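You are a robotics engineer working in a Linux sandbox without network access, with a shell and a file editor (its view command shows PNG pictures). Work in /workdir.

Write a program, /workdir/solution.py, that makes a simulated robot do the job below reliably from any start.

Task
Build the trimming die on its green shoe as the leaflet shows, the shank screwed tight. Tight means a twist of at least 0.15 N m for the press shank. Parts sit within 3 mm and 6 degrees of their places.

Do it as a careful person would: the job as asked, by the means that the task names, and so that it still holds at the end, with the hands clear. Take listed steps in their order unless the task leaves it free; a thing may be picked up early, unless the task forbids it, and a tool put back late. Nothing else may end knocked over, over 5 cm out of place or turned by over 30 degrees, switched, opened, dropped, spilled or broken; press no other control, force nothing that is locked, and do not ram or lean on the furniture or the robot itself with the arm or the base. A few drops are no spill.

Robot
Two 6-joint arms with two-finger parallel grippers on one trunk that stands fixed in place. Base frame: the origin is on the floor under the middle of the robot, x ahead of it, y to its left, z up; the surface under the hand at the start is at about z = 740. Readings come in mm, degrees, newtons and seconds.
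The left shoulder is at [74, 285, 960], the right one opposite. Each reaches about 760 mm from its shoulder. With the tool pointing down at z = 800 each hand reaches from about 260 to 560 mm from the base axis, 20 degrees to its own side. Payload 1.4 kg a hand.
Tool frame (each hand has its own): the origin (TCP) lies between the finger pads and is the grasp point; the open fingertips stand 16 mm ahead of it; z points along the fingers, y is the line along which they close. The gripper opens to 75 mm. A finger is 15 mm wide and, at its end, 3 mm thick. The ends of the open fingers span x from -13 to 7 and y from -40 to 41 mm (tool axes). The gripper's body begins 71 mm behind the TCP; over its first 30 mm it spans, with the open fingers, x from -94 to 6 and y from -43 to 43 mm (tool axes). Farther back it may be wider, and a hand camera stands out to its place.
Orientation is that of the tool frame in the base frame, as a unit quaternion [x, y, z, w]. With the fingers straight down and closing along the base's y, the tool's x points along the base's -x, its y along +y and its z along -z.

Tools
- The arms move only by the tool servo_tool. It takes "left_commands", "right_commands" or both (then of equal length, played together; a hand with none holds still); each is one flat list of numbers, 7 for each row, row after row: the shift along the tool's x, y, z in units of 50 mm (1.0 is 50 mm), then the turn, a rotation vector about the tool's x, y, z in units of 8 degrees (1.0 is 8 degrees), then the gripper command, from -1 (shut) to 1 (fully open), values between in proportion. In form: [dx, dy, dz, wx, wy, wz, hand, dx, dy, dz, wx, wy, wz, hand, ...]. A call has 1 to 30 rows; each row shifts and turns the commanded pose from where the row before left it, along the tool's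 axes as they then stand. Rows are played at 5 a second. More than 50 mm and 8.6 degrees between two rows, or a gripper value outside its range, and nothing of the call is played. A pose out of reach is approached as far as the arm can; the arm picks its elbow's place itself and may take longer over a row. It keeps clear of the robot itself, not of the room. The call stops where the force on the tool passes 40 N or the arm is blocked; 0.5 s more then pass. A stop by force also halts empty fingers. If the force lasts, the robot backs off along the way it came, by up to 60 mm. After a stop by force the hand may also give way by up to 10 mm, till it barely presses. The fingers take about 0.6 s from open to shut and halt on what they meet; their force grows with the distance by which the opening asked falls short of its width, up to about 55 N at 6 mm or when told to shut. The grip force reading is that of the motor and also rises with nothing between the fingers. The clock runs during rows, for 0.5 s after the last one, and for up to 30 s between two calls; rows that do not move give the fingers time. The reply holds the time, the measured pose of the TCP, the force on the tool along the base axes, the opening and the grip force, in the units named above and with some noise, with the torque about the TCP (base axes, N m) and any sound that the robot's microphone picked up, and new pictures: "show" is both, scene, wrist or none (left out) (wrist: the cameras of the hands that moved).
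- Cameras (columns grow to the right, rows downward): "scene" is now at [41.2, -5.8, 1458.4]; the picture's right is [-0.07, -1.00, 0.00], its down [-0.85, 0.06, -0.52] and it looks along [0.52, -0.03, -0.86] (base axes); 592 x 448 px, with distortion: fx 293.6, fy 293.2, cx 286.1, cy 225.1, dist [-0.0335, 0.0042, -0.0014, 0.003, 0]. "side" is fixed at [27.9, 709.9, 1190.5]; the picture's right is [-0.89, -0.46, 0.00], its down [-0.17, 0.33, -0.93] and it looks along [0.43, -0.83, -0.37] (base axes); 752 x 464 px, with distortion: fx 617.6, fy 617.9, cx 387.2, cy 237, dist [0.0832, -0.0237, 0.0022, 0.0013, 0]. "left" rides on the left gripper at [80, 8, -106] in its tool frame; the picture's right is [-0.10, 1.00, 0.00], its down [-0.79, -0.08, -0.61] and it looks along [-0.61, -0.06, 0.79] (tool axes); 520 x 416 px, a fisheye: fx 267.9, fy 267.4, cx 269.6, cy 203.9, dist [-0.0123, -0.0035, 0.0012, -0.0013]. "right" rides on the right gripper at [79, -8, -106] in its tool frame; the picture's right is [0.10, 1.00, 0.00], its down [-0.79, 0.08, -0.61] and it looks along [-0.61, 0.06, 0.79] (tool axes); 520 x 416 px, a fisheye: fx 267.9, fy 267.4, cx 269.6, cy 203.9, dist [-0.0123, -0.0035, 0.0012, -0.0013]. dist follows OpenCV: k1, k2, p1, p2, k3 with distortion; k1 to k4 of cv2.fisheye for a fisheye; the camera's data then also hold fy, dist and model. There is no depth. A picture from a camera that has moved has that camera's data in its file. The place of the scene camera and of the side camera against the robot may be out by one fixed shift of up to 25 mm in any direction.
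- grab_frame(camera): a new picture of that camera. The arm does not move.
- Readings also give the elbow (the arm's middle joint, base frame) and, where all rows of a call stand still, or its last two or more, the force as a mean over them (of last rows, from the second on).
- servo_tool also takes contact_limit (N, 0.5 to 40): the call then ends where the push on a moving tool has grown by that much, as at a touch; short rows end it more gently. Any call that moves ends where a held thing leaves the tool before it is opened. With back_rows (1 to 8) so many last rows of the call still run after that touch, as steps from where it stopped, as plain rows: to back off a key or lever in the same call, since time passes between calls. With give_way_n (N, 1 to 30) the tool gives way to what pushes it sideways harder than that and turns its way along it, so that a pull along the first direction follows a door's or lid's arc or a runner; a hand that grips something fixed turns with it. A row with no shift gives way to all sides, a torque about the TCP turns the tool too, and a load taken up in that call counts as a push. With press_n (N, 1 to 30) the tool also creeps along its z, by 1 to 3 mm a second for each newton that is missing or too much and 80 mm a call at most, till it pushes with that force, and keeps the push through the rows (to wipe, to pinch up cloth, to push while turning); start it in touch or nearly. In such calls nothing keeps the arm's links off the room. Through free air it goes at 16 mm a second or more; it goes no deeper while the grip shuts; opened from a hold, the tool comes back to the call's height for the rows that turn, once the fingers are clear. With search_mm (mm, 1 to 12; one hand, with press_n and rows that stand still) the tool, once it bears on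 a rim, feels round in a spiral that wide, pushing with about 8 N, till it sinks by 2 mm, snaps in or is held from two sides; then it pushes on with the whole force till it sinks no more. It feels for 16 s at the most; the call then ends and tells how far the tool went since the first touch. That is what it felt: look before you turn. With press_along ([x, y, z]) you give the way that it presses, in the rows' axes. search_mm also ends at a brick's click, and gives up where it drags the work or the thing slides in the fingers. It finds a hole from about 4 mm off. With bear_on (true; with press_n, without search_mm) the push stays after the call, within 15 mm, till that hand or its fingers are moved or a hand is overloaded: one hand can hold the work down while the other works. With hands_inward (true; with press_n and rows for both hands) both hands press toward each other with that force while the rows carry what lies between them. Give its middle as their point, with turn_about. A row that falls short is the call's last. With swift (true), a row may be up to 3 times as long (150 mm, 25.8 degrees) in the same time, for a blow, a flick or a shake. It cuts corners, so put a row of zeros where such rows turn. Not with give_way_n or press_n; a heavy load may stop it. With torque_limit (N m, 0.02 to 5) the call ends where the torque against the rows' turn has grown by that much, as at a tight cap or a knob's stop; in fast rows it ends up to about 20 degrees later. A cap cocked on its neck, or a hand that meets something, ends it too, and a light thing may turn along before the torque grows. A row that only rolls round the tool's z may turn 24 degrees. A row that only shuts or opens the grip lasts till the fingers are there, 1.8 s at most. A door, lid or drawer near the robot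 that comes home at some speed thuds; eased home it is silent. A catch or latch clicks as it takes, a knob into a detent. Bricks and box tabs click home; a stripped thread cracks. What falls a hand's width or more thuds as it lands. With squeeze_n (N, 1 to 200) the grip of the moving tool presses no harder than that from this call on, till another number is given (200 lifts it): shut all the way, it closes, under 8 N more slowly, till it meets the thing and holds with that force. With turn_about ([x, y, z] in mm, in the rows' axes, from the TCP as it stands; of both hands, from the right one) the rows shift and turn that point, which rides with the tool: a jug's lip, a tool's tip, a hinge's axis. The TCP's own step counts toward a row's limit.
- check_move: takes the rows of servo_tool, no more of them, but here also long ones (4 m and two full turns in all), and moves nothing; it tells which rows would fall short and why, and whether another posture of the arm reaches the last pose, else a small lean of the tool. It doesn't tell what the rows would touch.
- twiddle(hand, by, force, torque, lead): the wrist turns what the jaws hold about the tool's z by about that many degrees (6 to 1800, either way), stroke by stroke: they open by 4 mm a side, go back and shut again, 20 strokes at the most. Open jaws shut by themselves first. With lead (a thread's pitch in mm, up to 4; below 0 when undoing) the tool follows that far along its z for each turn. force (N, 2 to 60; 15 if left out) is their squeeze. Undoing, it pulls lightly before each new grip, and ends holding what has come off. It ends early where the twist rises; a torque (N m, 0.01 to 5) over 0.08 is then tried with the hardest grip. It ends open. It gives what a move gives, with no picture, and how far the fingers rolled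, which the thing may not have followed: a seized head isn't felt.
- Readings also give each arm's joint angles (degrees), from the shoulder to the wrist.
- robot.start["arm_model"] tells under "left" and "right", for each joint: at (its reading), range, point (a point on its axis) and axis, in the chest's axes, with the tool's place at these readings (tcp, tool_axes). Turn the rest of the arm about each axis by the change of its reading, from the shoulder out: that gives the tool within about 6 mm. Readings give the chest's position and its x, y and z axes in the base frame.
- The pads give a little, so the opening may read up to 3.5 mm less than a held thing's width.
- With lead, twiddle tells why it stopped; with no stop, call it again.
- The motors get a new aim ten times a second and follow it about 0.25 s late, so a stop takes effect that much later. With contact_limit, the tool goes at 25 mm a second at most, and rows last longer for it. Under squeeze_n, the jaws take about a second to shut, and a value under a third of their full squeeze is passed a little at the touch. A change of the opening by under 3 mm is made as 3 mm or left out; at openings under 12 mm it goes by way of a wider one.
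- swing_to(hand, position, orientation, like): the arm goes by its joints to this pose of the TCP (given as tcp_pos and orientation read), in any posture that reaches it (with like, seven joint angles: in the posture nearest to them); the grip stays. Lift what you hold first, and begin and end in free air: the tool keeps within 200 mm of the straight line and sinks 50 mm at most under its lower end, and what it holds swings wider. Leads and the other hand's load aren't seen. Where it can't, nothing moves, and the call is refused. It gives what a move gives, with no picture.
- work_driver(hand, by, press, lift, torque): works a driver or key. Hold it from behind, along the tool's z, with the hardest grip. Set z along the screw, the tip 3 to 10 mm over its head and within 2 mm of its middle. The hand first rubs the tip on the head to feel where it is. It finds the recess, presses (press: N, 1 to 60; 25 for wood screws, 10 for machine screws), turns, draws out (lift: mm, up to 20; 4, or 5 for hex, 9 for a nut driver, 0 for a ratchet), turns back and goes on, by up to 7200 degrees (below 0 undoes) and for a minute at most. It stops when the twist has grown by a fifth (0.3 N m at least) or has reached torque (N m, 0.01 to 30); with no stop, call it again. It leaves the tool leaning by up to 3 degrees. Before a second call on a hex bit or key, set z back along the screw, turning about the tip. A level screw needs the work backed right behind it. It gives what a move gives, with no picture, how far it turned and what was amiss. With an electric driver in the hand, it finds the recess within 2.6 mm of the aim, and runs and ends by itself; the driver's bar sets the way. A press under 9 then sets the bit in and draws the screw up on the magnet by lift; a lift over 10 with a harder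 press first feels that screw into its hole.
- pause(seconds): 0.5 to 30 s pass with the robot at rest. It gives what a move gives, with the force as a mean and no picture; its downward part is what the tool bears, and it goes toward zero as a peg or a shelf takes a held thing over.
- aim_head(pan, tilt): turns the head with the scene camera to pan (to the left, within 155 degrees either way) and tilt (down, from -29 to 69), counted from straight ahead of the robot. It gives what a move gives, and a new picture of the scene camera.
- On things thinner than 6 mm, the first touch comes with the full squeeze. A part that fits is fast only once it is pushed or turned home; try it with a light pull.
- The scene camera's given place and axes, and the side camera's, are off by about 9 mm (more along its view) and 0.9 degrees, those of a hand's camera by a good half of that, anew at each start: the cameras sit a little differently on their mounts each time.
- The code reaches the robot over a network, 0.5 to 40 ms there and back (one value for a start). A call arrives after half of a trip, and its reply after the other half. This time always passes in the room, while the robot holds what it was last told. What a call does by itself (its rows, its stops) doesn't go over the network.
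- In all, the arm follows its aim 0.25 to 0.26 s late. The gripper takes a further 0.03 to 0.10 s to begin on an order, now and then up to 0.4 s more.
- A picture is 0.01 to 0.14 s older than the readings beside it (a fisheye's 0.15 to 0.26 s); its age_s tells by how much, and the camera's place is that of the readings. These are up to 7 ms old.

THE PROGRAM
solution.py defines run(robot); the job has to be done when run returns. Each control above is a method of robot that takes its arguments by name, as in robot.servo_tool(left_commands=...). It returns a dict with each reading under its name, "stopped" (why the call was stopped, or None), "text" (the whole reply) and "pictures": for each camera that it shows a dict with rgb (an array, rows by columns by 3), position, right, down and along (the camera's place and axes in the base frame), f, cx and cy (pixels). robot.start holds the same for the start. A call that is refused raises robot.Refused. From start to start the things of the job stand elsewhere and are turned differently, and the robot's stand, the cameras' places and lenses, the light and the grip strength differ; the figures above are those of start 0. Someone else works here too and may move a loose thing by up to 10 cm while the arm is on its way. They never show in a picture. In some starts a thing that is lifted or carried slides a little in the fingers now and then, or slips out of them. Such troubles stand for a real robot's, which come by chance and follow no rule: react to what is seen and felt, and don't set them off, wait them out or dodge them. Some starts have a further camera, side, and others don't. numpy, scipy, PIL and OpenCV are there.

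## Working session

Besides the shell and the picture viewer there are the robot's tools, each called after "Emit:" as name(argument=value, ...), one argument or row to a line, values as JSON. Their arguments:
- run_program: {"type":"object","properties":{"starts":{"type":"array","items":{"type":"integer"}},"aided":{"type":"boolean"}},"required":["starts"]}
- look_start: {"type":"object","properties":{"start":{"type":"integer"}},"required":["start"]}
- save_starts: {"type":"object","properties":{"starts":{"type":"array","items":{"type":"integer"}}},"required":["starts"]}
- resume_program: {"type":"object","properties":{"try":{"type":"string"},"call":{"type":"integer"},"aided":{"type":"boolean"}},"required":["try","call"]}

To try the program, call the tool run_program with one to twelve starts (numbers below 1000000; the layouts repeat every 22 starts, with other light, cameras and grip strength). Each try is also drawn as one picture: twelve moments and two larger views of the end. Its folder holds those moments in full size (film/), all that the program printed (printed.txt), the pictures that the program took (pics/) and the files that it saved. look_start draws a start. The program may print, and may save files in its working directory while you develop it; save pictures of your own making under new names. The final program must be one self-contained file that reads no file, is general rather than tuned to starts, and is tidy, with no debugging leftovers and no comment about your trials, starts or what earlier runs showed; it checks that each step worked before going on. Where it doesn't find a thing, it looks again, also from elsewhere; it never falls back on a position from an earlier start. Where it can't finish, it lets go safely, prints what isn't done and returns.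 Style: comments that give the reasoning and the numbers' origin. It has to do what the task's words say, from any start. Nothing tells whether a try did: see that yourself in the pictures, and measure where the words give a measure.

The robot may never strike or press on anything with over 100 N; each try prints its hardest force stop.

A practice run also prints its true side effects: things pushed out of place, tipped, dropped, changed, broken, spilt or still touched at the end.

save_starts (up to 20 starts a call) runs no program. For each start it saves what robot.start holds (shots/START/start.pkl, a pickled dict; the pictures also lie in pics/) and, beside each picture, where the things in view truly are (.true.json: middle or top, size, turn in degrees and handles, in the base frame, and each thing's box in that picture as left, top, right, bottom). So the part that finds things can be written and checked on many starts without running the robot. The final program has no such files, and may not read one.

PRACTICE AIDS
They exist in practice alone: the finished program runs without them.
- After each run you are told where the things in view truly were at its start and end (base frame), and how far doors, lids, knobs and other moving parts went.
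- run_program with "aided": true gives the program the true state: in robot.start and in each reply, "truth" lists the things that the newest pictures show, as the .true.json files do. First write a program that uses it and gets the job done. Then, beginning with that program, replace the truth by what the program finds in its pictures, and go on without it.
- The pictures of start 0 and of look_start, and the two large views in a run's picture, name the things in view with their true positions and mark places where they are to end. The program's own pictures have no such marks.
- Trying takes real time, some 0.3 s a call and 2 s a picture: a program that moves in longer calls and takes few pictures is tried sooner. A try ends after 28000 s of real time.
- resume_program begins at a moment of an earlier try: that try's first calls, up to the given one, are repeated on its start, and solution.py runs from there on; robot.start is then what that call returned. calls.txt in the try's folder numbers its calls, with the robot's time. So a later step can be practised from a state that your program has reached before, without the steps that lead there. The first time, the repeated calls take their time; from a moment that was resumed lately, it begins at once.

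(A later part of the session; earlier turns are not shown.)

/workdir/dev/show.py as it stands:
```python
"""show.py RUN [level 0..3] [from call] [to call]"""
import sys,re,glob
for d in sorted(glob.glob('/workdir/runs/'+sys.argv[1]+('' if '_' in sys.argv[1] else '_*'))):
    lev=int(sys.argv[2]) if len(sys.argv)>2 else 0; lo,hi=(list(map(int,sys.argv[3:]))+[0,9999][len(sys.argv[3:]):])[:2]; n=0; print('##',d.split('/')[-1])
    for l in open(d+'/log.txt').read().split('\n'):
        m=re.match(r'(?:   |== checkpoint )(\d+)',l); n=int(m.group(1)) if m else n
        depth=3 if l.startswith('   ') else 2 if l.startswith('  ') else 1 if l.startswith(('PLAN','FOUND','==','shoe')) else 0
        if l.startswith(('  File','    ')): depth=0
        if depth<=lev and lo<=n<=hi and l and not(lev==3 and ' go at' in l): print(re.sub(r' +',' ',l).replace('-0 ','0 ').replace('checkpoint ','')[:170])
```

```bash
cd /workdir && python3 dev/show.py 034_start16 3 296 320 | cut -c1-150; python3 dev/show.py 034_start2 2 | grep -E "^PLAN|^!" | cut -c1-150
```

```text
## 034_start16
 296 r seek at [2.0 -15.6 28.6] miss [3.1 -0.2 4.6 -0.4 -0.6 0.1] load 4 F [-6 0 -4] gap 26.7 
 297 r seek at [1.5 -15.8 28.6] miss [2.6 -0.4 5.6 -0.4 -0.6 0.0] load 1 F [3 0 2] gap 26.7 
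 298 r rub at [-0.1 -14.2 28.1] miss [1.1 1.2 5.1 -0.1 -0.7 -0.3] load 1 F [-4 1 -1] gap 26.7 
 299 r seek at [-0.9 -11.8 29.6] miss [2.2 5.3 -3.4 1.1 -0.4 0.3] load 4 F [-6 0 -5] gap 26.7 
 300 r seek at [-1.5 -13.6 34.8] miss [1.7 3.5 -2.2 0.6 -0.2 0.3] load 4 F [-5 0 -4] gap 26.7 
 301 r seek at [-2.0 -14.7 28.4] miss [1.1 2.4 4.4 0.5 -0.4 0.1] load 4 F [0 1 -0] gap 26.7 
 302 r seek at [-1.9 -14.9 28.1] miss [1.2 2.2 5.1 0.6 -0.5 0.0] load 1 F [-4 -1 3] gap 26.7 
 303 r rub at [-2.2 -16.8 28.1] miss [0.9 0.4 5.1 -0.1 -0.7 -0.4] load 1 F [-5 -2 -0] gap 26.7 
 304 r seek at [-0.2 -16.4 30.4] miss [2.3 3.5 -2.6 0.6 -0.1 0.1] load 4 F [-8 -1 -5] gap 26.7 
 305 r seek at [-0.4 -17.6 35.9] miss [2.1 2.3 -1.1 0.4 -0.1 0.3] load 4 F [-6 1 -4] gap 26.7 
 306 r seek at [-1.9 -19.5 28.8] miss [0.6 0.5 4.8 -0.1 -0.3 0.1] load 4 F [-2 0 -4] gap 26.7 
 307 r seek at [-1.2 -19.2 28.3] miss [1.3 0.7 5.3 0.0 -0.9 -0.2] load 1 F [0 -1 2] gap 26.7 
 308 r rub at [-0.9 -20.1 28.7] miss [1.6 -0.2 5.7 0 -0.6 -0.3] load 1 F [-6 -2 -1] gap 26.7 
 309 r seek at [2.5 -17.2 29.6] miss [2.0 1.4 -3.4 0.4 -0.5 0.2] load 4 F [9 -1 -1] gap 27.0 
 310 r seek at [2.2 -15.2 35.3] miss [1.7 3.4 -1.7 0.6 -0.2 0.3] load 4 F [1 2 -6] gap 26.7 
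 311 r seek at [1.6 -17.3 28.3] miss [1.1 1.4 4.3 0.3 -0.8 0] load 4 F [6 0 1] gap 26.7 
 312 r seek at [1.6 -17.7 28.3] miss [1.1 0.9 5.3 0.3 -0.7 0.0] load 1 F [0 -1 2] gap 26.7 
 313 r rub at [1.7 -18.5 28.5] miss [1.2 0.2 5.5 -0.1 -0.7 -0.1] load 1 F [2 -1 1] gap 26.7 
 314 r seek at [-1.1 -20.1 31.5] miss [2.5 2.9 -1.5 0.3 -0.2 0.3] load 4 F [-7 0 -5] gap 26.7 
 315 r seek at [-2.2 -19.3 34.9] miss [1.3 3.8 -2.1 0.5 -0.1 0.4] load 4 F [-4 0 -4] gap 26.7 
 316 r seek at [-2.5 -20.8 28.5] miss [1.0 2.3 4.5 0.7 -0.6 -0.1] load 4 F [0 -1 -3] gap 27.0 
 317 r seek at [-4.2 -21.4 28.2] miss [-0.6 1.7 5.2 0.7 -0.8 -0.7] load 1 F [2 -1 3] gap 27.0 
Traceback (most recent call last):
 File "/workdir/dev/harness.py", line 54, in run
 try: main(r)
 ~~~~^^^
 File "/workdir/dev/full.py", line 7, in main
 try: job.build(); print('done')
 ~~~~~~~~~^^
 File "/workdir/dev/sol.py", line 2112, in build
 self.step(kind)
 ~~~~~~~~~^^^^^^
 File "/workdir/dev/tr.py", line 9, in g
 r=f(*a,**k)
 File "/workdir/dev/sol.py", line 2054, in step
 (self.set_down if move.target.seat is None else self.build_in)(move.target)
 ~~~~~~~~~~~~~~~~~~~~~~~~~~~~~~~~~~~~~~~~~~~~~~~~~~~~~~~~~~~~~~^^^^^^^^^^^^^
 File "/workdir/dev/sol.py", line 1934, in build_in
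 self.lower(shift(*self.seek(goal())) @ goal(), 0.6 * kind.push)
 ~~~~~~~~~^^^^^^^^
 File "/workdir/dev/sol.py", line 1893, in seek
 self.rub(at(-2))
 ~~~~~~~~^^^^^^^^
 File "/workdir/dev/sol.py", line 1866, in rub
 self.must(self.arm.follow(self.arm.joints_for(poses @ inv(self.in_hand)), 0.12, 2, free=False))
 ~~~~~~~~~~~~~~~^^^^^^^^^^^^^^^^^^^^^^^^^^^^^^^^^^^^^^^^^^^^^^^^^^^^^^^^^^^^^^^^^^^^^
 File "/workdir/dev/tr.py", line 9, in g
 r=f(*a,**k)
 File "/workdir/dev/sol.py", line 813, in follow
 Rotation.from_matrix(steps[:, :3, :3]).magnitude()) / ROW_DEGREES) + 1e-9)]
 ~~~~~~~~~~~~~~~~~~~~^^^^^^^^^^^^^^^^^^
 File "scipy/spatial/transform/_rotation.pyx", line 1159, in scipy.spatial.transform._rotation.Rotation.from_matrix
numpy.linalg.LinAlgError: SVD did not converge
PLAN pin r cost 11 at [449 -343 775] tilt 1 grip [-5 0 24] pitch 36/36 seat lean 0.0 0.0
! push home
! stop in lower 124 stopped in row 5 (left hand): the force on the tool passed its limit at 43 N (the readings are from after the stop); the commanded
! TROUBLE 124 the arm did not get there: stopped in row 5 (left hand): the force on the tool passed its limit at 43 N (the readings are from after the
PLAN pin l cost 11 at [439 367 775] tilt 1 grip [3 0 25] pitch 25/24 seat lean 0.0 0.0
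! slide 10.0
PLAN pin r cost 11 at [482 -239 775] tilt 1 grip [-5 0 24] pitch 37/36 seat lean 0.0 0.0
PLAN pin r cost 12 at [507 -329 775] tilt 1 grip [-5 0 24] pitch 43/42 seat lean 0.0 0.0
PLAN pillar r cost 28 at [649 -165 819] tilt 1 grip [-11 0 35] pitch 66/66 to [499 -280 760] lean 0.0 0
PLAN pin r cost 15 at [726 -215 762] tilt 2 grip [-7 0 25] pitch 49/48 seat lean 0.0 0.0
PLAN block l cost 12 at [466 479 758] tilt 8 grip [-5 -6 12] pitch 29/36 seat lean 0.0 0.0
PLAN block none
! TROUBLE 340 the die block is out of reach
PLAN block none
! TROUBLE 340 the die block is out of reach
PLAN block none
! TROUBLE 340 the die block is out of reach
PLAN block none
! TROUBLE 340 the die block is out of reach
PLAN block none
! TROUBLE 340 the die block is out of reach
PLAN block none
! TROUBLE 340 the die block is out of reach
PLAN block none
! TROUBLE 340 the die block is out of reach
PLAN block none
! TROUBLE 340 the die block is out of reach
PLAN block none
! GAVE UP the die block is out of reach
```

```bash
cd /workdir && wc -l src/*.py && cat build.py && cat dev/full.py && cat dev/sum.sh && cat dev/ed.py
```

```text
   257 src/a_geom.py
   301 src/b_vision.py
   311 src/c_arm.py
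    96 src/d_space.py
   154 src/e_parts.py
   164 src/f_find.py
   178 src/g_plan.py
   229 src/h_bench.py
   418 src/i_job.py
  2108 total
import glob,sys,os,shutil,time
src='\n\n'.join(open(f).read().rstrip('\n')+'\n' for f in sorted(glob.glob('/workdir/src/*.py')))
open('/workdir/dev/sol.py','w').write(src)
if len(sys.argv)>1:
    if sys.argv[1]=='final': open('/workdir/solution.py','w').write(src)
    else: open('/workdir/solution.py','w').write("import sys\nsys.path.insert(0,'/workdir/dev')\nimport harness, %s as m\ndef run(robot):\n    harness.run(robot, m.main)\n"%sys.argv[1])
print(src.count('\n'),'lines')
from tr import *
def main(robot):
    job=restore(robot); fresh=job is None; job=JOB[0]=job or Job(robot)
    if fresh: job.take_stock(); log('shoe',fmt(job.calibration.x[-3:]))
    until=open('/workdir/dev/until.txt').read().strip()
    if until: del KINDS[[short(k) for k in KINDS].index(until)+1:]; sol.Job.of_kind_=Job.of_kind; Job.tighten=lambda job,s:setattr(job,'tight',True); Job.of_kind=lambda job,k,built:[0] if k is SHANK and built else job.of_kind_(k,built)
    try: job.build(); print('done')
    except Trouble as t: print('GAVE UP',t); log('! GAVE UP',t)
#!/bin/bash
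# what was unusual, one paragraph per start
cd /workdir; python3 dev/sum.py "$@"
def path(f): return '/workdir/'+(f if '/' in f else 'src/'+f+'.py')
def sub(f,a,b):
    f=path(f); s=open(f).read()
    assert s.count(a)==1,(f,s.count(a),a)
    open(f,'w').write(s.replace(a,b))
def between(f,a,b,new):
    """replace from a up to (not including) b; b=None: to the end"""
    f=path(f); s=open(f).read(); assert s.count(a)==1,(f,s.count(a),a); i=s.index(a); j=len(s) if b is None else s.index(b,i+1)
    open(f,'w').write(s[:i]+new+s[j:])
```

```bash
cd /workdir && cat src/a_geom.py src/c_arm.py
```

```text
import math
from collections import namedtuple

import cv2
import numpy as np
from scipy.spatial import ConvexHull
from scipy.spatial.transform import Rotation

cv2.setNumThreads(1)

# ---------------------------------------------------------------------------
# Poses. Lengths are in mm and angles in degrees unless a name says otherwise.
# A pose is a 4 x 4 matrix; most helpers also take stacks of them.
# ---------------------------------------------------------------------------

UP = np.array([0.0, 0.0, 1.0])


def norm(v):
    return np.linalg.norm(v, axis=-1)


def unit(v):
    v = np.asarray(v, float)
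    return v / (norm(v)[..., None] + 1e-12)


def shift(x=0.0, y=0.0, z=0.0):
    x, y, z = np.broadcast_arrays(x, y, z)
    T = np.zeros(x.shape + (4, 4)) + np.eye(4)
    T[..., 0, 3], T[..., 1, 3], T[..., 2, 3] = x, y, z
    return T


def about(axis, degrees):
    a = np.radians(degrees)
    i, j = (axis + 1) % 3, (axis + 2) % 3
    T = np.zeros(np.shape(a) + (4, 4)) + np.eye(4)
    T[..., i, i] = T[..., j, j] = np.cos(a)
    T[..., j, i] = np.sin(a)
    T[..., i, j] = -np.sin(a)
    return T


def rx(degrees):
    return about(0, degrees)


def ry(degrees):
    return about(1, degrees)


def rz(degrees):
    return about(2, degrees)


def pose(R, p):
    T = np.eye(4)
    T[:3, :3], T[:3, 3] = R, p
    return T


def moved_to(T, p):
    """The same orientation at another place."""
    T = np.array(T)
    T[..., :3, 3] = p
    return T


def inv(T):
    out = np.array(T)
    out[..., :3, :3] = np.swapaxes(T[..., :3, :3], -1, -2)
    out[..., :3, 3] = -(T[..., None, :3, 3] @ T[..., :3, :3])[..., 0, :]
    return out


def carry(T, points):
    """Points (n x 3, or a single one) carried by a pose or by each of a stack."""
    points = np.asarray(points, float)
    if points.ndim == 1:
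        return T[..., :3, :3] @ points + T[..., :3, 3]
    return points @ np.swapaxes(T[..., :3, :3], -1, -2) + T[..., None, :3, 3]


def step_pose(d):
    """The pose for six numbers: a shift and a rotation vector in radians."""
    return pose(cv2.Rodrigues(np.array(d[3:], float))[0], d[:3])


def step_of(T):
    return np.r_[T[:3, 3], Rotation.from_matrix(T[:3, :3]).as_rotvec()]


def step_in(T):
    """The 6 x 6 matrix that restates a small step of frame T in T's parent frame."""
    R = T[:3, :3]
    return np.block([[R, np.cross(T[:3, 3], R.T).T], [np.zeros((3, 3)), R]])


def angle(a, b):
    return np.degrees(np.arccos(np.clip(np.sum(unit(a) * unit(b), -1), -1, 1)))


def heading(v):
    return np.degrees(np.arctan2(v[..., 1], v[..., 0]))


def turn_onto(a, b):
    """The shortest turn that takes direction a to direction b."""
    axis = np.cross(a, b)
    return step_pose(np.r_[0, 0, 0, unit(axis) * math.radians(angle(a, b))])


# ---------------------------------------------------------------------------
# Arm kinematics. The link lengths are those of robot.start["arm_model"] with the
# joints set to right angles; the two arms mirror each other (side is +1 or -1).
# ---------------------------------------------------------------------------

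SIDES = {"left": 1, "right": -1}
JOINT_RANGE = np.array([[-148, 173], [-88, 118], [2, 175], [-88, 88], [2, 178], [-118, 118]], float)
UPPER_ARM, FOREARM, WRIST_DROP = 264.0, (245.0, 60.0), 74.0
WRIST = np.array([-44.0, 0.0, -166.3])  # where the last two axes cross, in the tool frame
DOWN = np.diag([-1.0, 1.0, -1.0, 1.0])  # fingers down, the camera on the robot's side


def arm_base(side):
    return np.array([60.0, 300.0 * side, 960.0])


def links(side, q):
    """The frames after each of the six joints, then the tool's."""
    q = np.moveaxis(np.asarray(q, float), -1, 0)
    F = [shift(*arm_base(side)) @ rz(-side * q[0])]
    F.append(F[-1] @ shift(20) @ ry(q[1]))
    F.append(F[-1] @ shift(z=UPPER_ARM) @ ry(q[2] - 90))
    F.append(F[-1] @ shift(FOREARM[0], 0, FOREARM[1]) @ ry(q[3] - 90))
    F.append(F[-1] @ shift(z=-WRIST_DROP) @ rx(side * (q[4] - 90)))
    F.append(F[-1] @ rz(side * q[5]))
    F.append(F[-1] @ shift(*WRIST) @ DOWN)
    return F


def tool_pose(side, q):
    return links(side, q)[-1]


def joint_axes(side, F):
    return np.stack([sign * f[..., :3, k] for f, k, sign in zip(F, (2, 1, 1, 1, 0, 2), (-side, 1, 1, 1, side, side))], -2)


def jacobian(side, q):
    """The tool's step, in its own axes, for one degree of each joint."""
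    F = links(side, q)
    axes, R = joint_axes(side, F), F[6][:3, :3]
    levers = F[6][:3, 3] - np.array([f[:3, 3] for f in F[:6]])
    return np.radians(np.c_[np.cross(axes, levers) @ R, axes @ R].T)


# The links' weights as (link, newtons, middle), from the pushes at which each joint's play flips.
LINK_WEIGHTS = ((1, 12.8, (0, 0, 132)), (2, 9.8, (120, 0, 50)), (3, 3.9, (0, 0, -55)),
                (4, 3.4, (0, 0, -20)), (5, 11.5, (0, 0, -80)))


def joint_torques(side, q, weights):
    """N m on each joint from forces that pull straight down."""
    F = links(side, q)
    axes, origins, torque = joint_axes(side, F), np.stack([f[..., :3, 3] for f in F[:6]], -2), 0
    for link, newtons, middle in weights:
        lever = (carry(F[link], middle)[..., None, :] - origins) / 1000
        torque += newtons * (lever[..., 0] * axes[..., 1] - lever[..., 1] * axes[..., 0]) * (np.arange(6) <= link)
    return torque


def joints_for(side, T):
    """Joint angles for tool poses, elbow up; NaN where the wrist is out of reach."""
    W = carry(T, WRIST) - arm_base(side)
    swing = heading(W)
    R = rz(-swing) @ T @ DOWN  # what is left is a pitch, a sideways tilt and a roll
    pitch = np.arctan2(R[..., 0, 2], R[..., 2, 2])
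    tilt = np.arcsin(np.clip(-R[..., 1, 2], -1, 1))
    roll = np.arctan2(R[..., 1, 0], R[..., 1, 1])
    r = norm(W[..., :2]) - 20 + WRIST_DROP * np.sin(pitch)
    z = W[..., 2] + WRIST_DROP * np.cos(pitch)
    a, b, c = UPPER_ARM, math.hypot(*FOREARM), np.hypot(r, z)
    with np.errstate(invalid="ignore"):
        shoulder = np.arctan2(r, z) - np.arccos((a * a + c * c - b * b) / (2 * a * c))
        elbow = np.pi - np.arccos((a * a + b * b - c * c) / (2 * a * b)) + math.atan2(FOREARM[1], FOREARM[0])
    rest = np.degrees([shoulder, elbow, pitch - shoulder - elbow + np.pi, np.pi / 2 + side * tilt, side * roll])
    return np.stack([-side * swing, *rest], -1)


def joint_room(q):
    """Degrees left to the nearest joint stop. An elbow under 26 degrees is all but straight."""
    room = np.minimum(q - JOINT_RANGE[:, 0], JOINT_RANGE[:, 1] - q).min(-1)
    return np.nan_to_num(np.minimum(room, (q[..., 2] - 26) / 2), nan=-99.0)


# ---------------------------------------------------------------------------
# Convex solids, as rows of planes (normal, offset). They serve for both
# clearance and line of sight, and all have FACES rows so that they stack.
# ---------------------------------------------------------------------------

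FACES = 14
NOTHING = np.zeros((0, FACES, 4))


def solid(planes):
    return np.resize(np.array(planes, float), (FACES, 4))


def box(x, y, z):
    """x, y and z are (low, high) pairs."""
    return solid([(-1, 0, 0, x[0]), (1, 0, 0, -x[1]), (0, -1, 0, y[0]), (0, 1, 0, -y[1]),
                  (0, 0, -1, z[0]), (0, 0, 1, -z[1])])


def drum(a, z, b=None, x=0.0, y=0.0):
    """An upright round (or, with b, elliptic) prism."""
    t = np.arange(FACES - 2) * 2 * np.pi / (FACES - 2)
    c, s = np.cos(t), np.sin(t)
    reach = 0.985 * np.hypot(a * c, (b or a) * s) + x * c + y * s
    return solid(np.r_[np.c_[c, s, 0 * t, -reach], [(0, 0, -1, z[0]), (0, 0, 1, -z[1])]])


def hull(points):
    return solid(np.unique(ConvexHull(points).equations.round(4), axis=0))


def placed(T, solids):
    return np.asarray(solids) @ inv(T)


def distance_to(solids, points):
    """Signed distance from each point to the nearest solid (a little short near corners)."""
    flat = np.reshape(points, (-1, 3)).astype(np.float32)
    best = np.full(len(flat), 1e3, np.float32)
    if len(solids) and len(flat):
        low, high = flat.min(0), flat.max(0)
        apart = (solids[..., :3] @ ((low + high) / 2) + solids[..., 3]
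                 - abs(solids[..., :3]) @ ((high - low) / 2)).max(1)
        for planes in solids[apart < 60].astype(np.float32):
            np.minimum(best, (planes[:, :3] @ flat.T + planes[:, 3:]).max(0), out=best)
    return best.reshape(np.shape(points)[:-1])


def hidden(solids, eye, points, grow=-0.4):
    """Whether a solid, grown by that much, stands between the eye and each point."""
    if not len(solids):
        return np.zeros(len(points), bool)
    solids = solids.astype(np.float32)
    at_eye = (solids[..., :3] @ eye + solids[..., 3] - grow).astype(np.float32)[..., None]
    at_point = solids[..., :3] @ points.T.astype(np.float32) + solids[..., 3:] - np.float32(grow)
    with np.errstate(divide="ignore", invalid="ignore"):
        crossing = at_eye / (at_eye - at_point)
    enter = np.where(at_eye > 0, np.where(at_point > 0, 2, crossing), 0).max(1)
    leave = np.where((at_eye <= 0) & (at_point > 0), crossing, 1).min(1)
    return (enter < leave).any(0)
# ---------------------------------------------------------------------------
# The gripper, in its tool frame. The fingertips and the body are from the robot's
# description; the outline of the fingers and the camera's bracket are from pictures.
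# ---------------------------------------------------------------------------

TIP, WIDE_OPEN = 16.0, 75.0
FINGER = np.array([(TIP, -5, 2.2), (-13, -27, 7.5), (-50, -77, 23.1), (-64, -98, 23.1)])  # z, -x end, thickness
FINGER_EDGE = 7.0  # its +x end, which faces the camera
HAND = np.array([box((-98, 8), (-46, 46), (-170, -58)), box((0, 102), (-22, 22), (-134, -104))])


def finger_corners(gap, side):
    return np.array([[(x, side * (gap / 2 + t), z) for x in (FINGER_EDGE, end) for t in (0, thick)]
                     for z, end, thick in FINGER])


def finger_shape(gap):
    """The edges that the hand's camera sees against the room: outer side, inner slope and tip."""
    rows = []
    for side in (-1, 1):
        c = finger_corners(gap, side)
        for a, b in ((c[0, 1], c[1, 1]), (c[1, 1], c[2, 1]), (c[0, 2], 0.2 * c[0, 2] + 0.8 * c[1, 2])):
            rows.append(edge_rows(np.linspace(a, b, 14)[2:-2], unit(b - a), (1, 0, 0), (0, side, 0), SHARP))
        tip = np.linspace(c[0, 0], c[0, 1], 6)[1:-1] - 2.1 * UP  # its corner is rounded off
        rows.append(edge_rows(tip, (0, 1, 0), (1, 0, 0), (0, 0, 1), SHARP))
    return Shape(rows, [])


def camera_mount(side):
    """The hand camera's nominal pose in the tool frame, as the pictures' data give it."""
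    return shift(79.5, 7.4 * side, -106.1) @ rz(5.6 * side) @ ry(-37.76) @ rz(90)


def mask_gripper(shot, mount, gap):
    """Takes the hand's own fingers and body out of a shot, with 2 pixels to spare."""
    pieces = [c[i:i + 2].reshape(-1, 3) for c in (finger_corners(gap, -1), finger_corners(gap, 1)) for i in range(3)]
    pieces += [np.array([(x, y, z) for x in (-90, 9) for y in (y0, y0 + 25) for z in (-60, -170)])
               for y0 in range(-50, 50, 25)]
    own = np.zeros_like(shot.free)
    for points in pieces:
        points = np.r_[points, ((points[:, None] + points) / 2).reshape(-1, 3)]
        uv = shot.lens(carry(inv(mount), points))
        cv2.fillConvexPoly(own, cv2.convexHull(np.round(uv).astype(np.int32)), 1)
    shot.free[cv2.dilate(own, np.ones((5, 5))) > 0] = 0
    rows, columns = np.indices(own.shape)
    shot.free[np.hypot(columns - shot.centre[0], rows - shot.centre[1]) > LENS_CIRCLE * shot.focus[0]] = 0


LENS_CIRCLE = 1.0  # radians from the view's middle to the black corners of a fisheye picture

# ---------------------------------------------------------------------------
# Calibration. The hand lies degrees away from where the motors read it, so one Kalman
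# filter learns both arms' errors from pictures of the shoe, whose place it learns too.
# ---------------------------------------------------------------------------

# For each arm, six numbers of each kind. The means and sigmas come from fitting this model
# to pictures of the shoe from all over the bench.
ARM_ERRORS = (
    ([0] * 6, [0.9, 0.7, 0.7, 2.5, 2.5, 2.8]),                                     # joint offsets
    ([0] * 6, [0.03, 0.03, 0.04, 0.05, 0.05, 0.05]),                               # the rest, at this posture
    ([0, 0.035, 0, 0.26, 0.2, 0], [0.001, 0.025, 0.035, 0.08, 0.07, 0.1]),         # sag, degrees a N m
    ([-0.15, -0.04, 0, 0.01, -0.04, -0.03], [0.03] * 6),                           # play, by way of travel
    ([0, 0.27, 0.17, 0.08, 0.08, 0], [0.001, 0.001, 0.001, 0.05, 0.05, 0.06]),     # play, by side of the weight
    ([0] * 6, [3, 3, 6, 0.006, 0.006, 0.006]),                                     # the camera on its mount
    ([0, 0, 3, 0, -0.009, 0], [8, 4, 3, 0.006, 0.006, 0.0001]),                    # the arm on the trunk
)
PER_ARM = 6 * len(ARM_ERRORS)
POSTURE_MEMORY = 40.0  # degrees of joint travel over which the "rest" is forgotten
SHOT_NOISE = spread(0.12, 0.12, 0.12, 0.04, 0.04, 0.04)  # of a camera's pose, from rounded readings


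class Calibration:
    def __init__(self):
        means, sigmas = (np.tile(np.ravel([e[i] for e in ARM_ERRORS]), 2) for i in (0, 1))
        self.x, self.P = np.r_[means, 0.0, 0.0, 0.0], np.diag(np.r_[sigmas, 1, 1, 1] ** 2)

    @staticmethod
    def block(side, kind):
        first = (0 if side > 0 else PER_ARM) + 6 * kind
        return slice(first, first + 6)

    def error(self, side, causes):
        """True joint angles less the read ones, given what each of the first five kinds goes with."""
        return sum(self.x[self.block(side, k)] * cause for k, cause in enumerate(causes))

    def mount(self, side):
        return camera_mount(side) @ step_pose(self.x[self.block(side, 5)])

    def stand(self, side):
        """Takes the frame in which the arm reads its pose to the room's."""
        return shift(*arm_base(side)) @ step_pose(self.x[self.block(side, 6)]) @ shift(*-arm_base(side))

    def camera(self, side, q, causes):
        return self.stand(side) @ tool_pose(side, q + self.error(side, causes)) @ self.mount(side)

    def shoe(self):
        return shift(*self.x[-3:-1], SHOE_TOP) @ rz(self.x[-1])

    def set_shoe(self, T, mm, degrees):
        self.x[-3:] = *T[:2, 3], heading(T[:3, 0])
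        self.P[-3:], self.P[:, -3:] = 0, 0
        self.P[-3:, -3:] = np.diag([mm, mm, degrees]) ** 2

    def travelled(self, side, degrees):
        rest, keep = self.block(side, 1), math.exp(-degrees / POSTURE_MEMORY)
        self.x[rest] *= keep
        self.P[rest] *= keep
        self.P[:, rest] *= keep
        self.P[rest, rest] += (1 - keep ** 2) * np.diag(ARM_ERRORS[1][1]) ** 2

    def camera_slopes(self, side, q, causes):
        """The camera's step, in its own axes, for a unit of each state."""
        G = np.zeros((6, len(self.x)))
        J = step_in(inv(self.mount(side))) @ jacobian(side, q + self.error(side, causes))
        for k, cause in enumerate(causes):
            G[:, self.block(side, k)] = J * cause
        G[:, self.block(side, 5)] = np.eye(6)
        G[:, self.block(side, 6)] = step_in(inv(self.camera(side, q, causes)) @ shift(*arm_base(side)))
        return G

    def learn(self, fit, G, noise):
        """Takes in a fit whose shape steps by G for a unit of each state, unless it is too strange."""
        change, P, surprise = kalman(self.P, fit.rows @ G, fit.values,
                                     np.eye(len(fit.rows)) + fit.rows @ noise @ fit.rows.T)
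        if surprise < 40:
            self.x, self.P = self.x + change, P
        return surprise < 40

    def learn_from_shoe(self, shot, blockers=()):
        to_shoe = step_in(inv(self.shoe()) @ shot.T)
        G = -to_shoe @ self.camera_slopes(*shot.taken)
        G[:2, -3:-1], G[5, -1] = self.shoe()[:2, :2].T, np.pi / 180
        noise = to_shoe @ SHOT_NOISE @ to_shoe.T
        fit = Fit([shot], SHOE, self.shoe(), G @ self.P @ G.T + noise, blockers)
        fit.used = fit.score > 0.4 and fit.count > 50 and self.learn(fit, G, noise)
        shot.T = self.camera(*shot.taken)
        return fit

    def learn_from_fingers(self, arm, shot):
        mount = self.mount(arm.side)
        G = np.zeros((6, len(self.x)))
        G[:, self.block(arm.side, 5)] = -step_in(mount)
        noise = spread(0.4, 0.15, 0.4, 0.3, 0.3, 0.3)
        fit = Fit([Shot(shot.picture, np.eye(4))], finger_shape(arm.gap), inv(mount), G @ self.P @ G.T + noise)
        return fit.score > 0.5 and self.learn(fit, G, noise)


# ---------------------------------------------------------------------------
# Moving an arm
# ---------------------------------------------------------------------------

# The joints are springs with friction. These figures come from comparing commands with readings.
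GIVE = np.degrees([1 / 80, 1 / 80, 1 / 80, 1 / 10, 1 / 10, 1 / 10])  # degrees for a N m
FLEX = np.array([0, 0.04, 0.03, 0.26, 0.2, 0.2])  # and so many more in the gears, which the motors cannot read
LAG = np.array([0.27, 0.21, 0.2, 0.35, 0.45, 0.42])  # degrees by which a moving joint trails its command
LAG_BY_LOAD = np.array([0, 0.055, 0.05, 0.07, 0.07, 0])  # and so many more for each N m that it bears
STILL = np.array([0.03, 0.06, 0.06, 0.08, 0.1, 0.15])  # joint moves too small to be worth making
ROW_MM, ROW_DEGREES, ROWS_PER_CALL = 44.0, 7.6, 30  # a little under the limits of servo_tool
ROW_NEWTONS = 3.0  # a push that grows faster throws the joints through their play with a knock
ROW_UNITS = np.repeat([50.0, math.radians(8)], 3)


class Arm:
    def __init__(self, robot, name, calibration):
        self.robot, self.name, self.side, self.calibration = robot, name, SIDES[name], calibration
        self.q, self.grip, self.stop = None, 1.0, None
        self.load = (0.0, np.zeros(3))  # newtons that pull the tool down (a push counts below 0), and where
        self.borne = 0.0  # those of them that the command allows for so far
        self.way = np.zeros(6)  # for each joint, which way it last ran
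        self.lag = LAG.copy()
        self.doubt = np.tile(np.diag([0.3, 0.08]) ** 2, (6, 1, 1))  # covariance of each joint's aim and lag
        self.read(robot.start)
        self.aim = self.q.copy()  # the joint angles of the commanded pose, which is never reported

    def read(self, reply):
        reading = lambda key: np.array(reply[f"{self.name}_{key}"], float)
        T = pose(Rotation.from_quat(reading("orientation")).as_matrix(), reading("tcp_pos"))
        q = np.delete(reading("joint angles"), 2)
        # The pose and the joint angles are both rounded; blend them by their precision.
        J, miss = jacobian(self.side, q), step_of(inv(tool_pose(self.side, q)) @ T)
        q = q + kalman(0.04 ** 2 * np.eye(6), J, miss, spread(0.1, 0.1, 0.1, 0.07, 0.07, 0.07))[0]
        if self.q is not None:
            self.calibration.travelled(self.side, norm(q - self.q))
        self.q, self.reply = q, reply
        self.gap, self.force = float(reading("finger_gap")), reading("ft_force")

    def strain(self, q, way, newtons):
        """What the calibration's errors go with, how far a load bends the gears, and how far the command has to lead the joints."""
        extra = joint_torques(self.side, q, [(6, newtons, self.load[1])])
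        own = joint_torques(self.side, q, LINK_WEIGHTS)
        lead = way * (self.lag + LAG_BY_LOAD * abs(own + extra)) - GIVE * extra
        leaning = np.tanh((own + extra) / (1, 0.8, 0.5, 0.1, 0.06, 0.03))
        return np.array([np.ones(6), np.ones(6), own, way, leaning]), FLEX * extra, lead

    def state(self):
        causes, flex, _ = self.strain(self.q, self.way, self.borne)
        return self.side, self.q + flex, causes

    def joints(self):
        side, q, causes = self.state()
        return q + self.calibration.error(side, causes)

    def links(self, q):
        stand = self.calibration.stand(self.side)
        return [stand @ F for F in links(self.side, q)]

    def joints_for(self, T):
        return joints_for(self.side, inv(self.calibration.stand(self.side)) @ T)

    def room(self, q, newtons=0.0):
        """Degrees that the commands for true joint angles stay short of the stops, with and without a load."""
        aim = q - self.calibration.x[self.calibration.block(self.side, 0)]
        room = np.array(joint_room(aim))
        if newtons > 1:
            aim = aim[room > 0]
            lead = GIVE * joint_torques(self.side, aim, [(6, newtons, np.zeros(3))])
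            room[room > 0] = np.minimum(room[room > 0], joint_room(aim - lead))
        return room

    def tool(self):
        return self.links(self.joints())[6]

    def play(self, aims, rest=0, **options):
        """Sends one row for each set of commanded joint angles, then rows that stand still."""
        poses = tool_pose(self.side, np.vstack([self.aim, *aims]))
        rows = []
        for whole in inv(poses[:-1]) @ poses[1:]:
            step = step_of(whole)
            count = math.ceil(max(norm(step[:3]) / 49.5, math.degrees(norm(step[3:])) / 8.5, 0.1))
            parts = steps_poses(np.linspace(0, step, count + 1))
            rows += [np.r_[step_of(part) / ROW_UNITS, self.grip] for part in inv(parts[:-1]) @ parts[1:]]
        rows += [np.r_[np.zeros(6), self.grip]] * rest
        for first in range(0, len(rows), ROWS_PER_CALL):
            commands = np.ravel(rows[first:first + ROWS_PER_CALL]).tolist()
            self.read(self.robot.servo_tool(**{f"{self.name}_commands": commands}, **options))
            if self.reply["stopped"] or any("out of reach" in key for key in self.reply):
                self.stop = self.reply["stopped"] or "out of reach"
                self.read(self.robot.pause(seconds=1.0))
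                self.aim, self.borne, self.doubt[:, 0, 0] = self.q.copy(), 0.0, 9  # the robot now aims near where it stands
                return False
        self.aim = np.array(aims[-1]) if len(aims) else self.aim
        return True

    def follow(self, path, pace=1.0, rest=0, free=True, **options):
        """Moves along straight lines between true joint angles, at that share of the top speed."""
        path = np.vstack([self.joints(), *path])
        fine = np.vstack([path[:1]] + [np.linspace(a, b, 13)[1:] for a, b in zip(path, path[1:])])
        poses = tool_pose(self.side, fine)
        steps = inv(poses[:-1]) @ poses[1:]
        length = np.r_[0, np.cumsum(np.maximum(norm(steps[:, :3, 3]) / ROW_MM, np.degrees(
            Rotation.from_matrix(steps[:, :3, :3]).magnitude()) / ROW_DEGREES) + 1e-9)]
        # Short rows at both ends keep the arm from overshooting and leave room for the lag.
        count = math.ceil(max(length[-1] / pace + 1.3, abs(self.load[0] - self.borne) / ROW_NEWTONS))
        speeds = np.minimum(1, np.minimum(0.4 + 0.4 * np.arange(count), 0.3 + 0.35 * np.arange(count)[::-1]) / pace)
        marks = np.cumsum(speeds) / speeds.sum() * length[-1]
        way, turned, aims, run = self.way, path[0], [], np.zeros(6)
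        for q in np.array([np.interp(marks, length, column) for column in fine.T]).T:
            turning = abs(q - turned) > STILL
            run = np.where(turning, np.where(np.sign(q - turned) == way, run, 0) + abs(q - turned), run)
            way, turned = np.where(turning, np.sign(q - turned), way), np.where(turning, q, turned)
            self.borne += np.clip(self.load[0] - self.borne, -ROW_NEWTONS, ROW_NEWTONS)
            causes, flex, lead = self.strain(q, way, self.borne)
            aims.append(np.clip(q - self.calibration.error(self.side, causes) - flex + lead, *(JOINT_RANGE + (0.7, -0.7)).T))
        done = self.play(aims, rest, **options)
        self.way = way
        self.doubt += np.diag([0.02, 0.003]) ** 2 * (1 + norm(path[-1] - path[0]))
        if done and free and rest:
            self.learn_lead(path[-1] - self.joints(), run > 0.5)
        return done

    def learn_lead(self, miss, ran):
        """In free air a joint that has run some way ends on its mark, and any other within its lag of it."""
        for j in range(6):
            H, noise = ([1, self.way[j]], 0.2) if ran[j] else ([1, 0], 0.7)
            if abs(miss[j]) > 1.5:
                self.doubt[j, 0, 0] += miss[j] ** 2
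            change, self.doubt[j], _ = kalman(self.doubt[j], np.array([H]), miss[[j]], noise ** 2)
            self.aim[j] -= change[0]
            self.lag[j] += change[1]

    def glide(self, T, pace=1.0, rest=0, **options):
        """Moves the tool along a straight line."""
        start = self.tool()
        step = step_of(inv(start) @ T)
        count = math.ceil(norm(step[:3]) / 15 + 0.01)
        path = self.joints_for(start @ steps_poses(np.linspace(0, step, count + 1)[1:]))
        self.stop = "out of reach"
        return np.isfinite(path).all() and self.follow(path, pace, rest, **options)

    def reach(self, T, pace, tolerance=2.0):
        """Glides to a pose in free air, and puts right a miss across the fingers."""
        for _ in range(4):
            if not self.glide(T, pace, 2):
                return False
            if norm(carry(inv(T), self.tool()[:3, 3])[:2]) < tolerance:
                break
            miss = 0.6 * np.clip(self.joints_for(T) - self.joints(), -1, 1)
            self.aim -= miss
            self.doubt[:, 0, 0] += miss ** 2
        return True

    def set_opening(self, gap):
        """The fingers follow with the next rows."""
        self.grip = float(np.clip(2 * gap / WIDE_OPEN - 1, -1, 1))

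    def shoot(self):
        picture = self.robot.grab_frame(camera=self.name)["pictures"][self.name]
        shot = Shot(picture, self.calibration.camera(*self.state()))
        shot.taken = self.state()
        mask_gripper(shot, self.calibration.mount(self.side), self.gap)
        return shot
```

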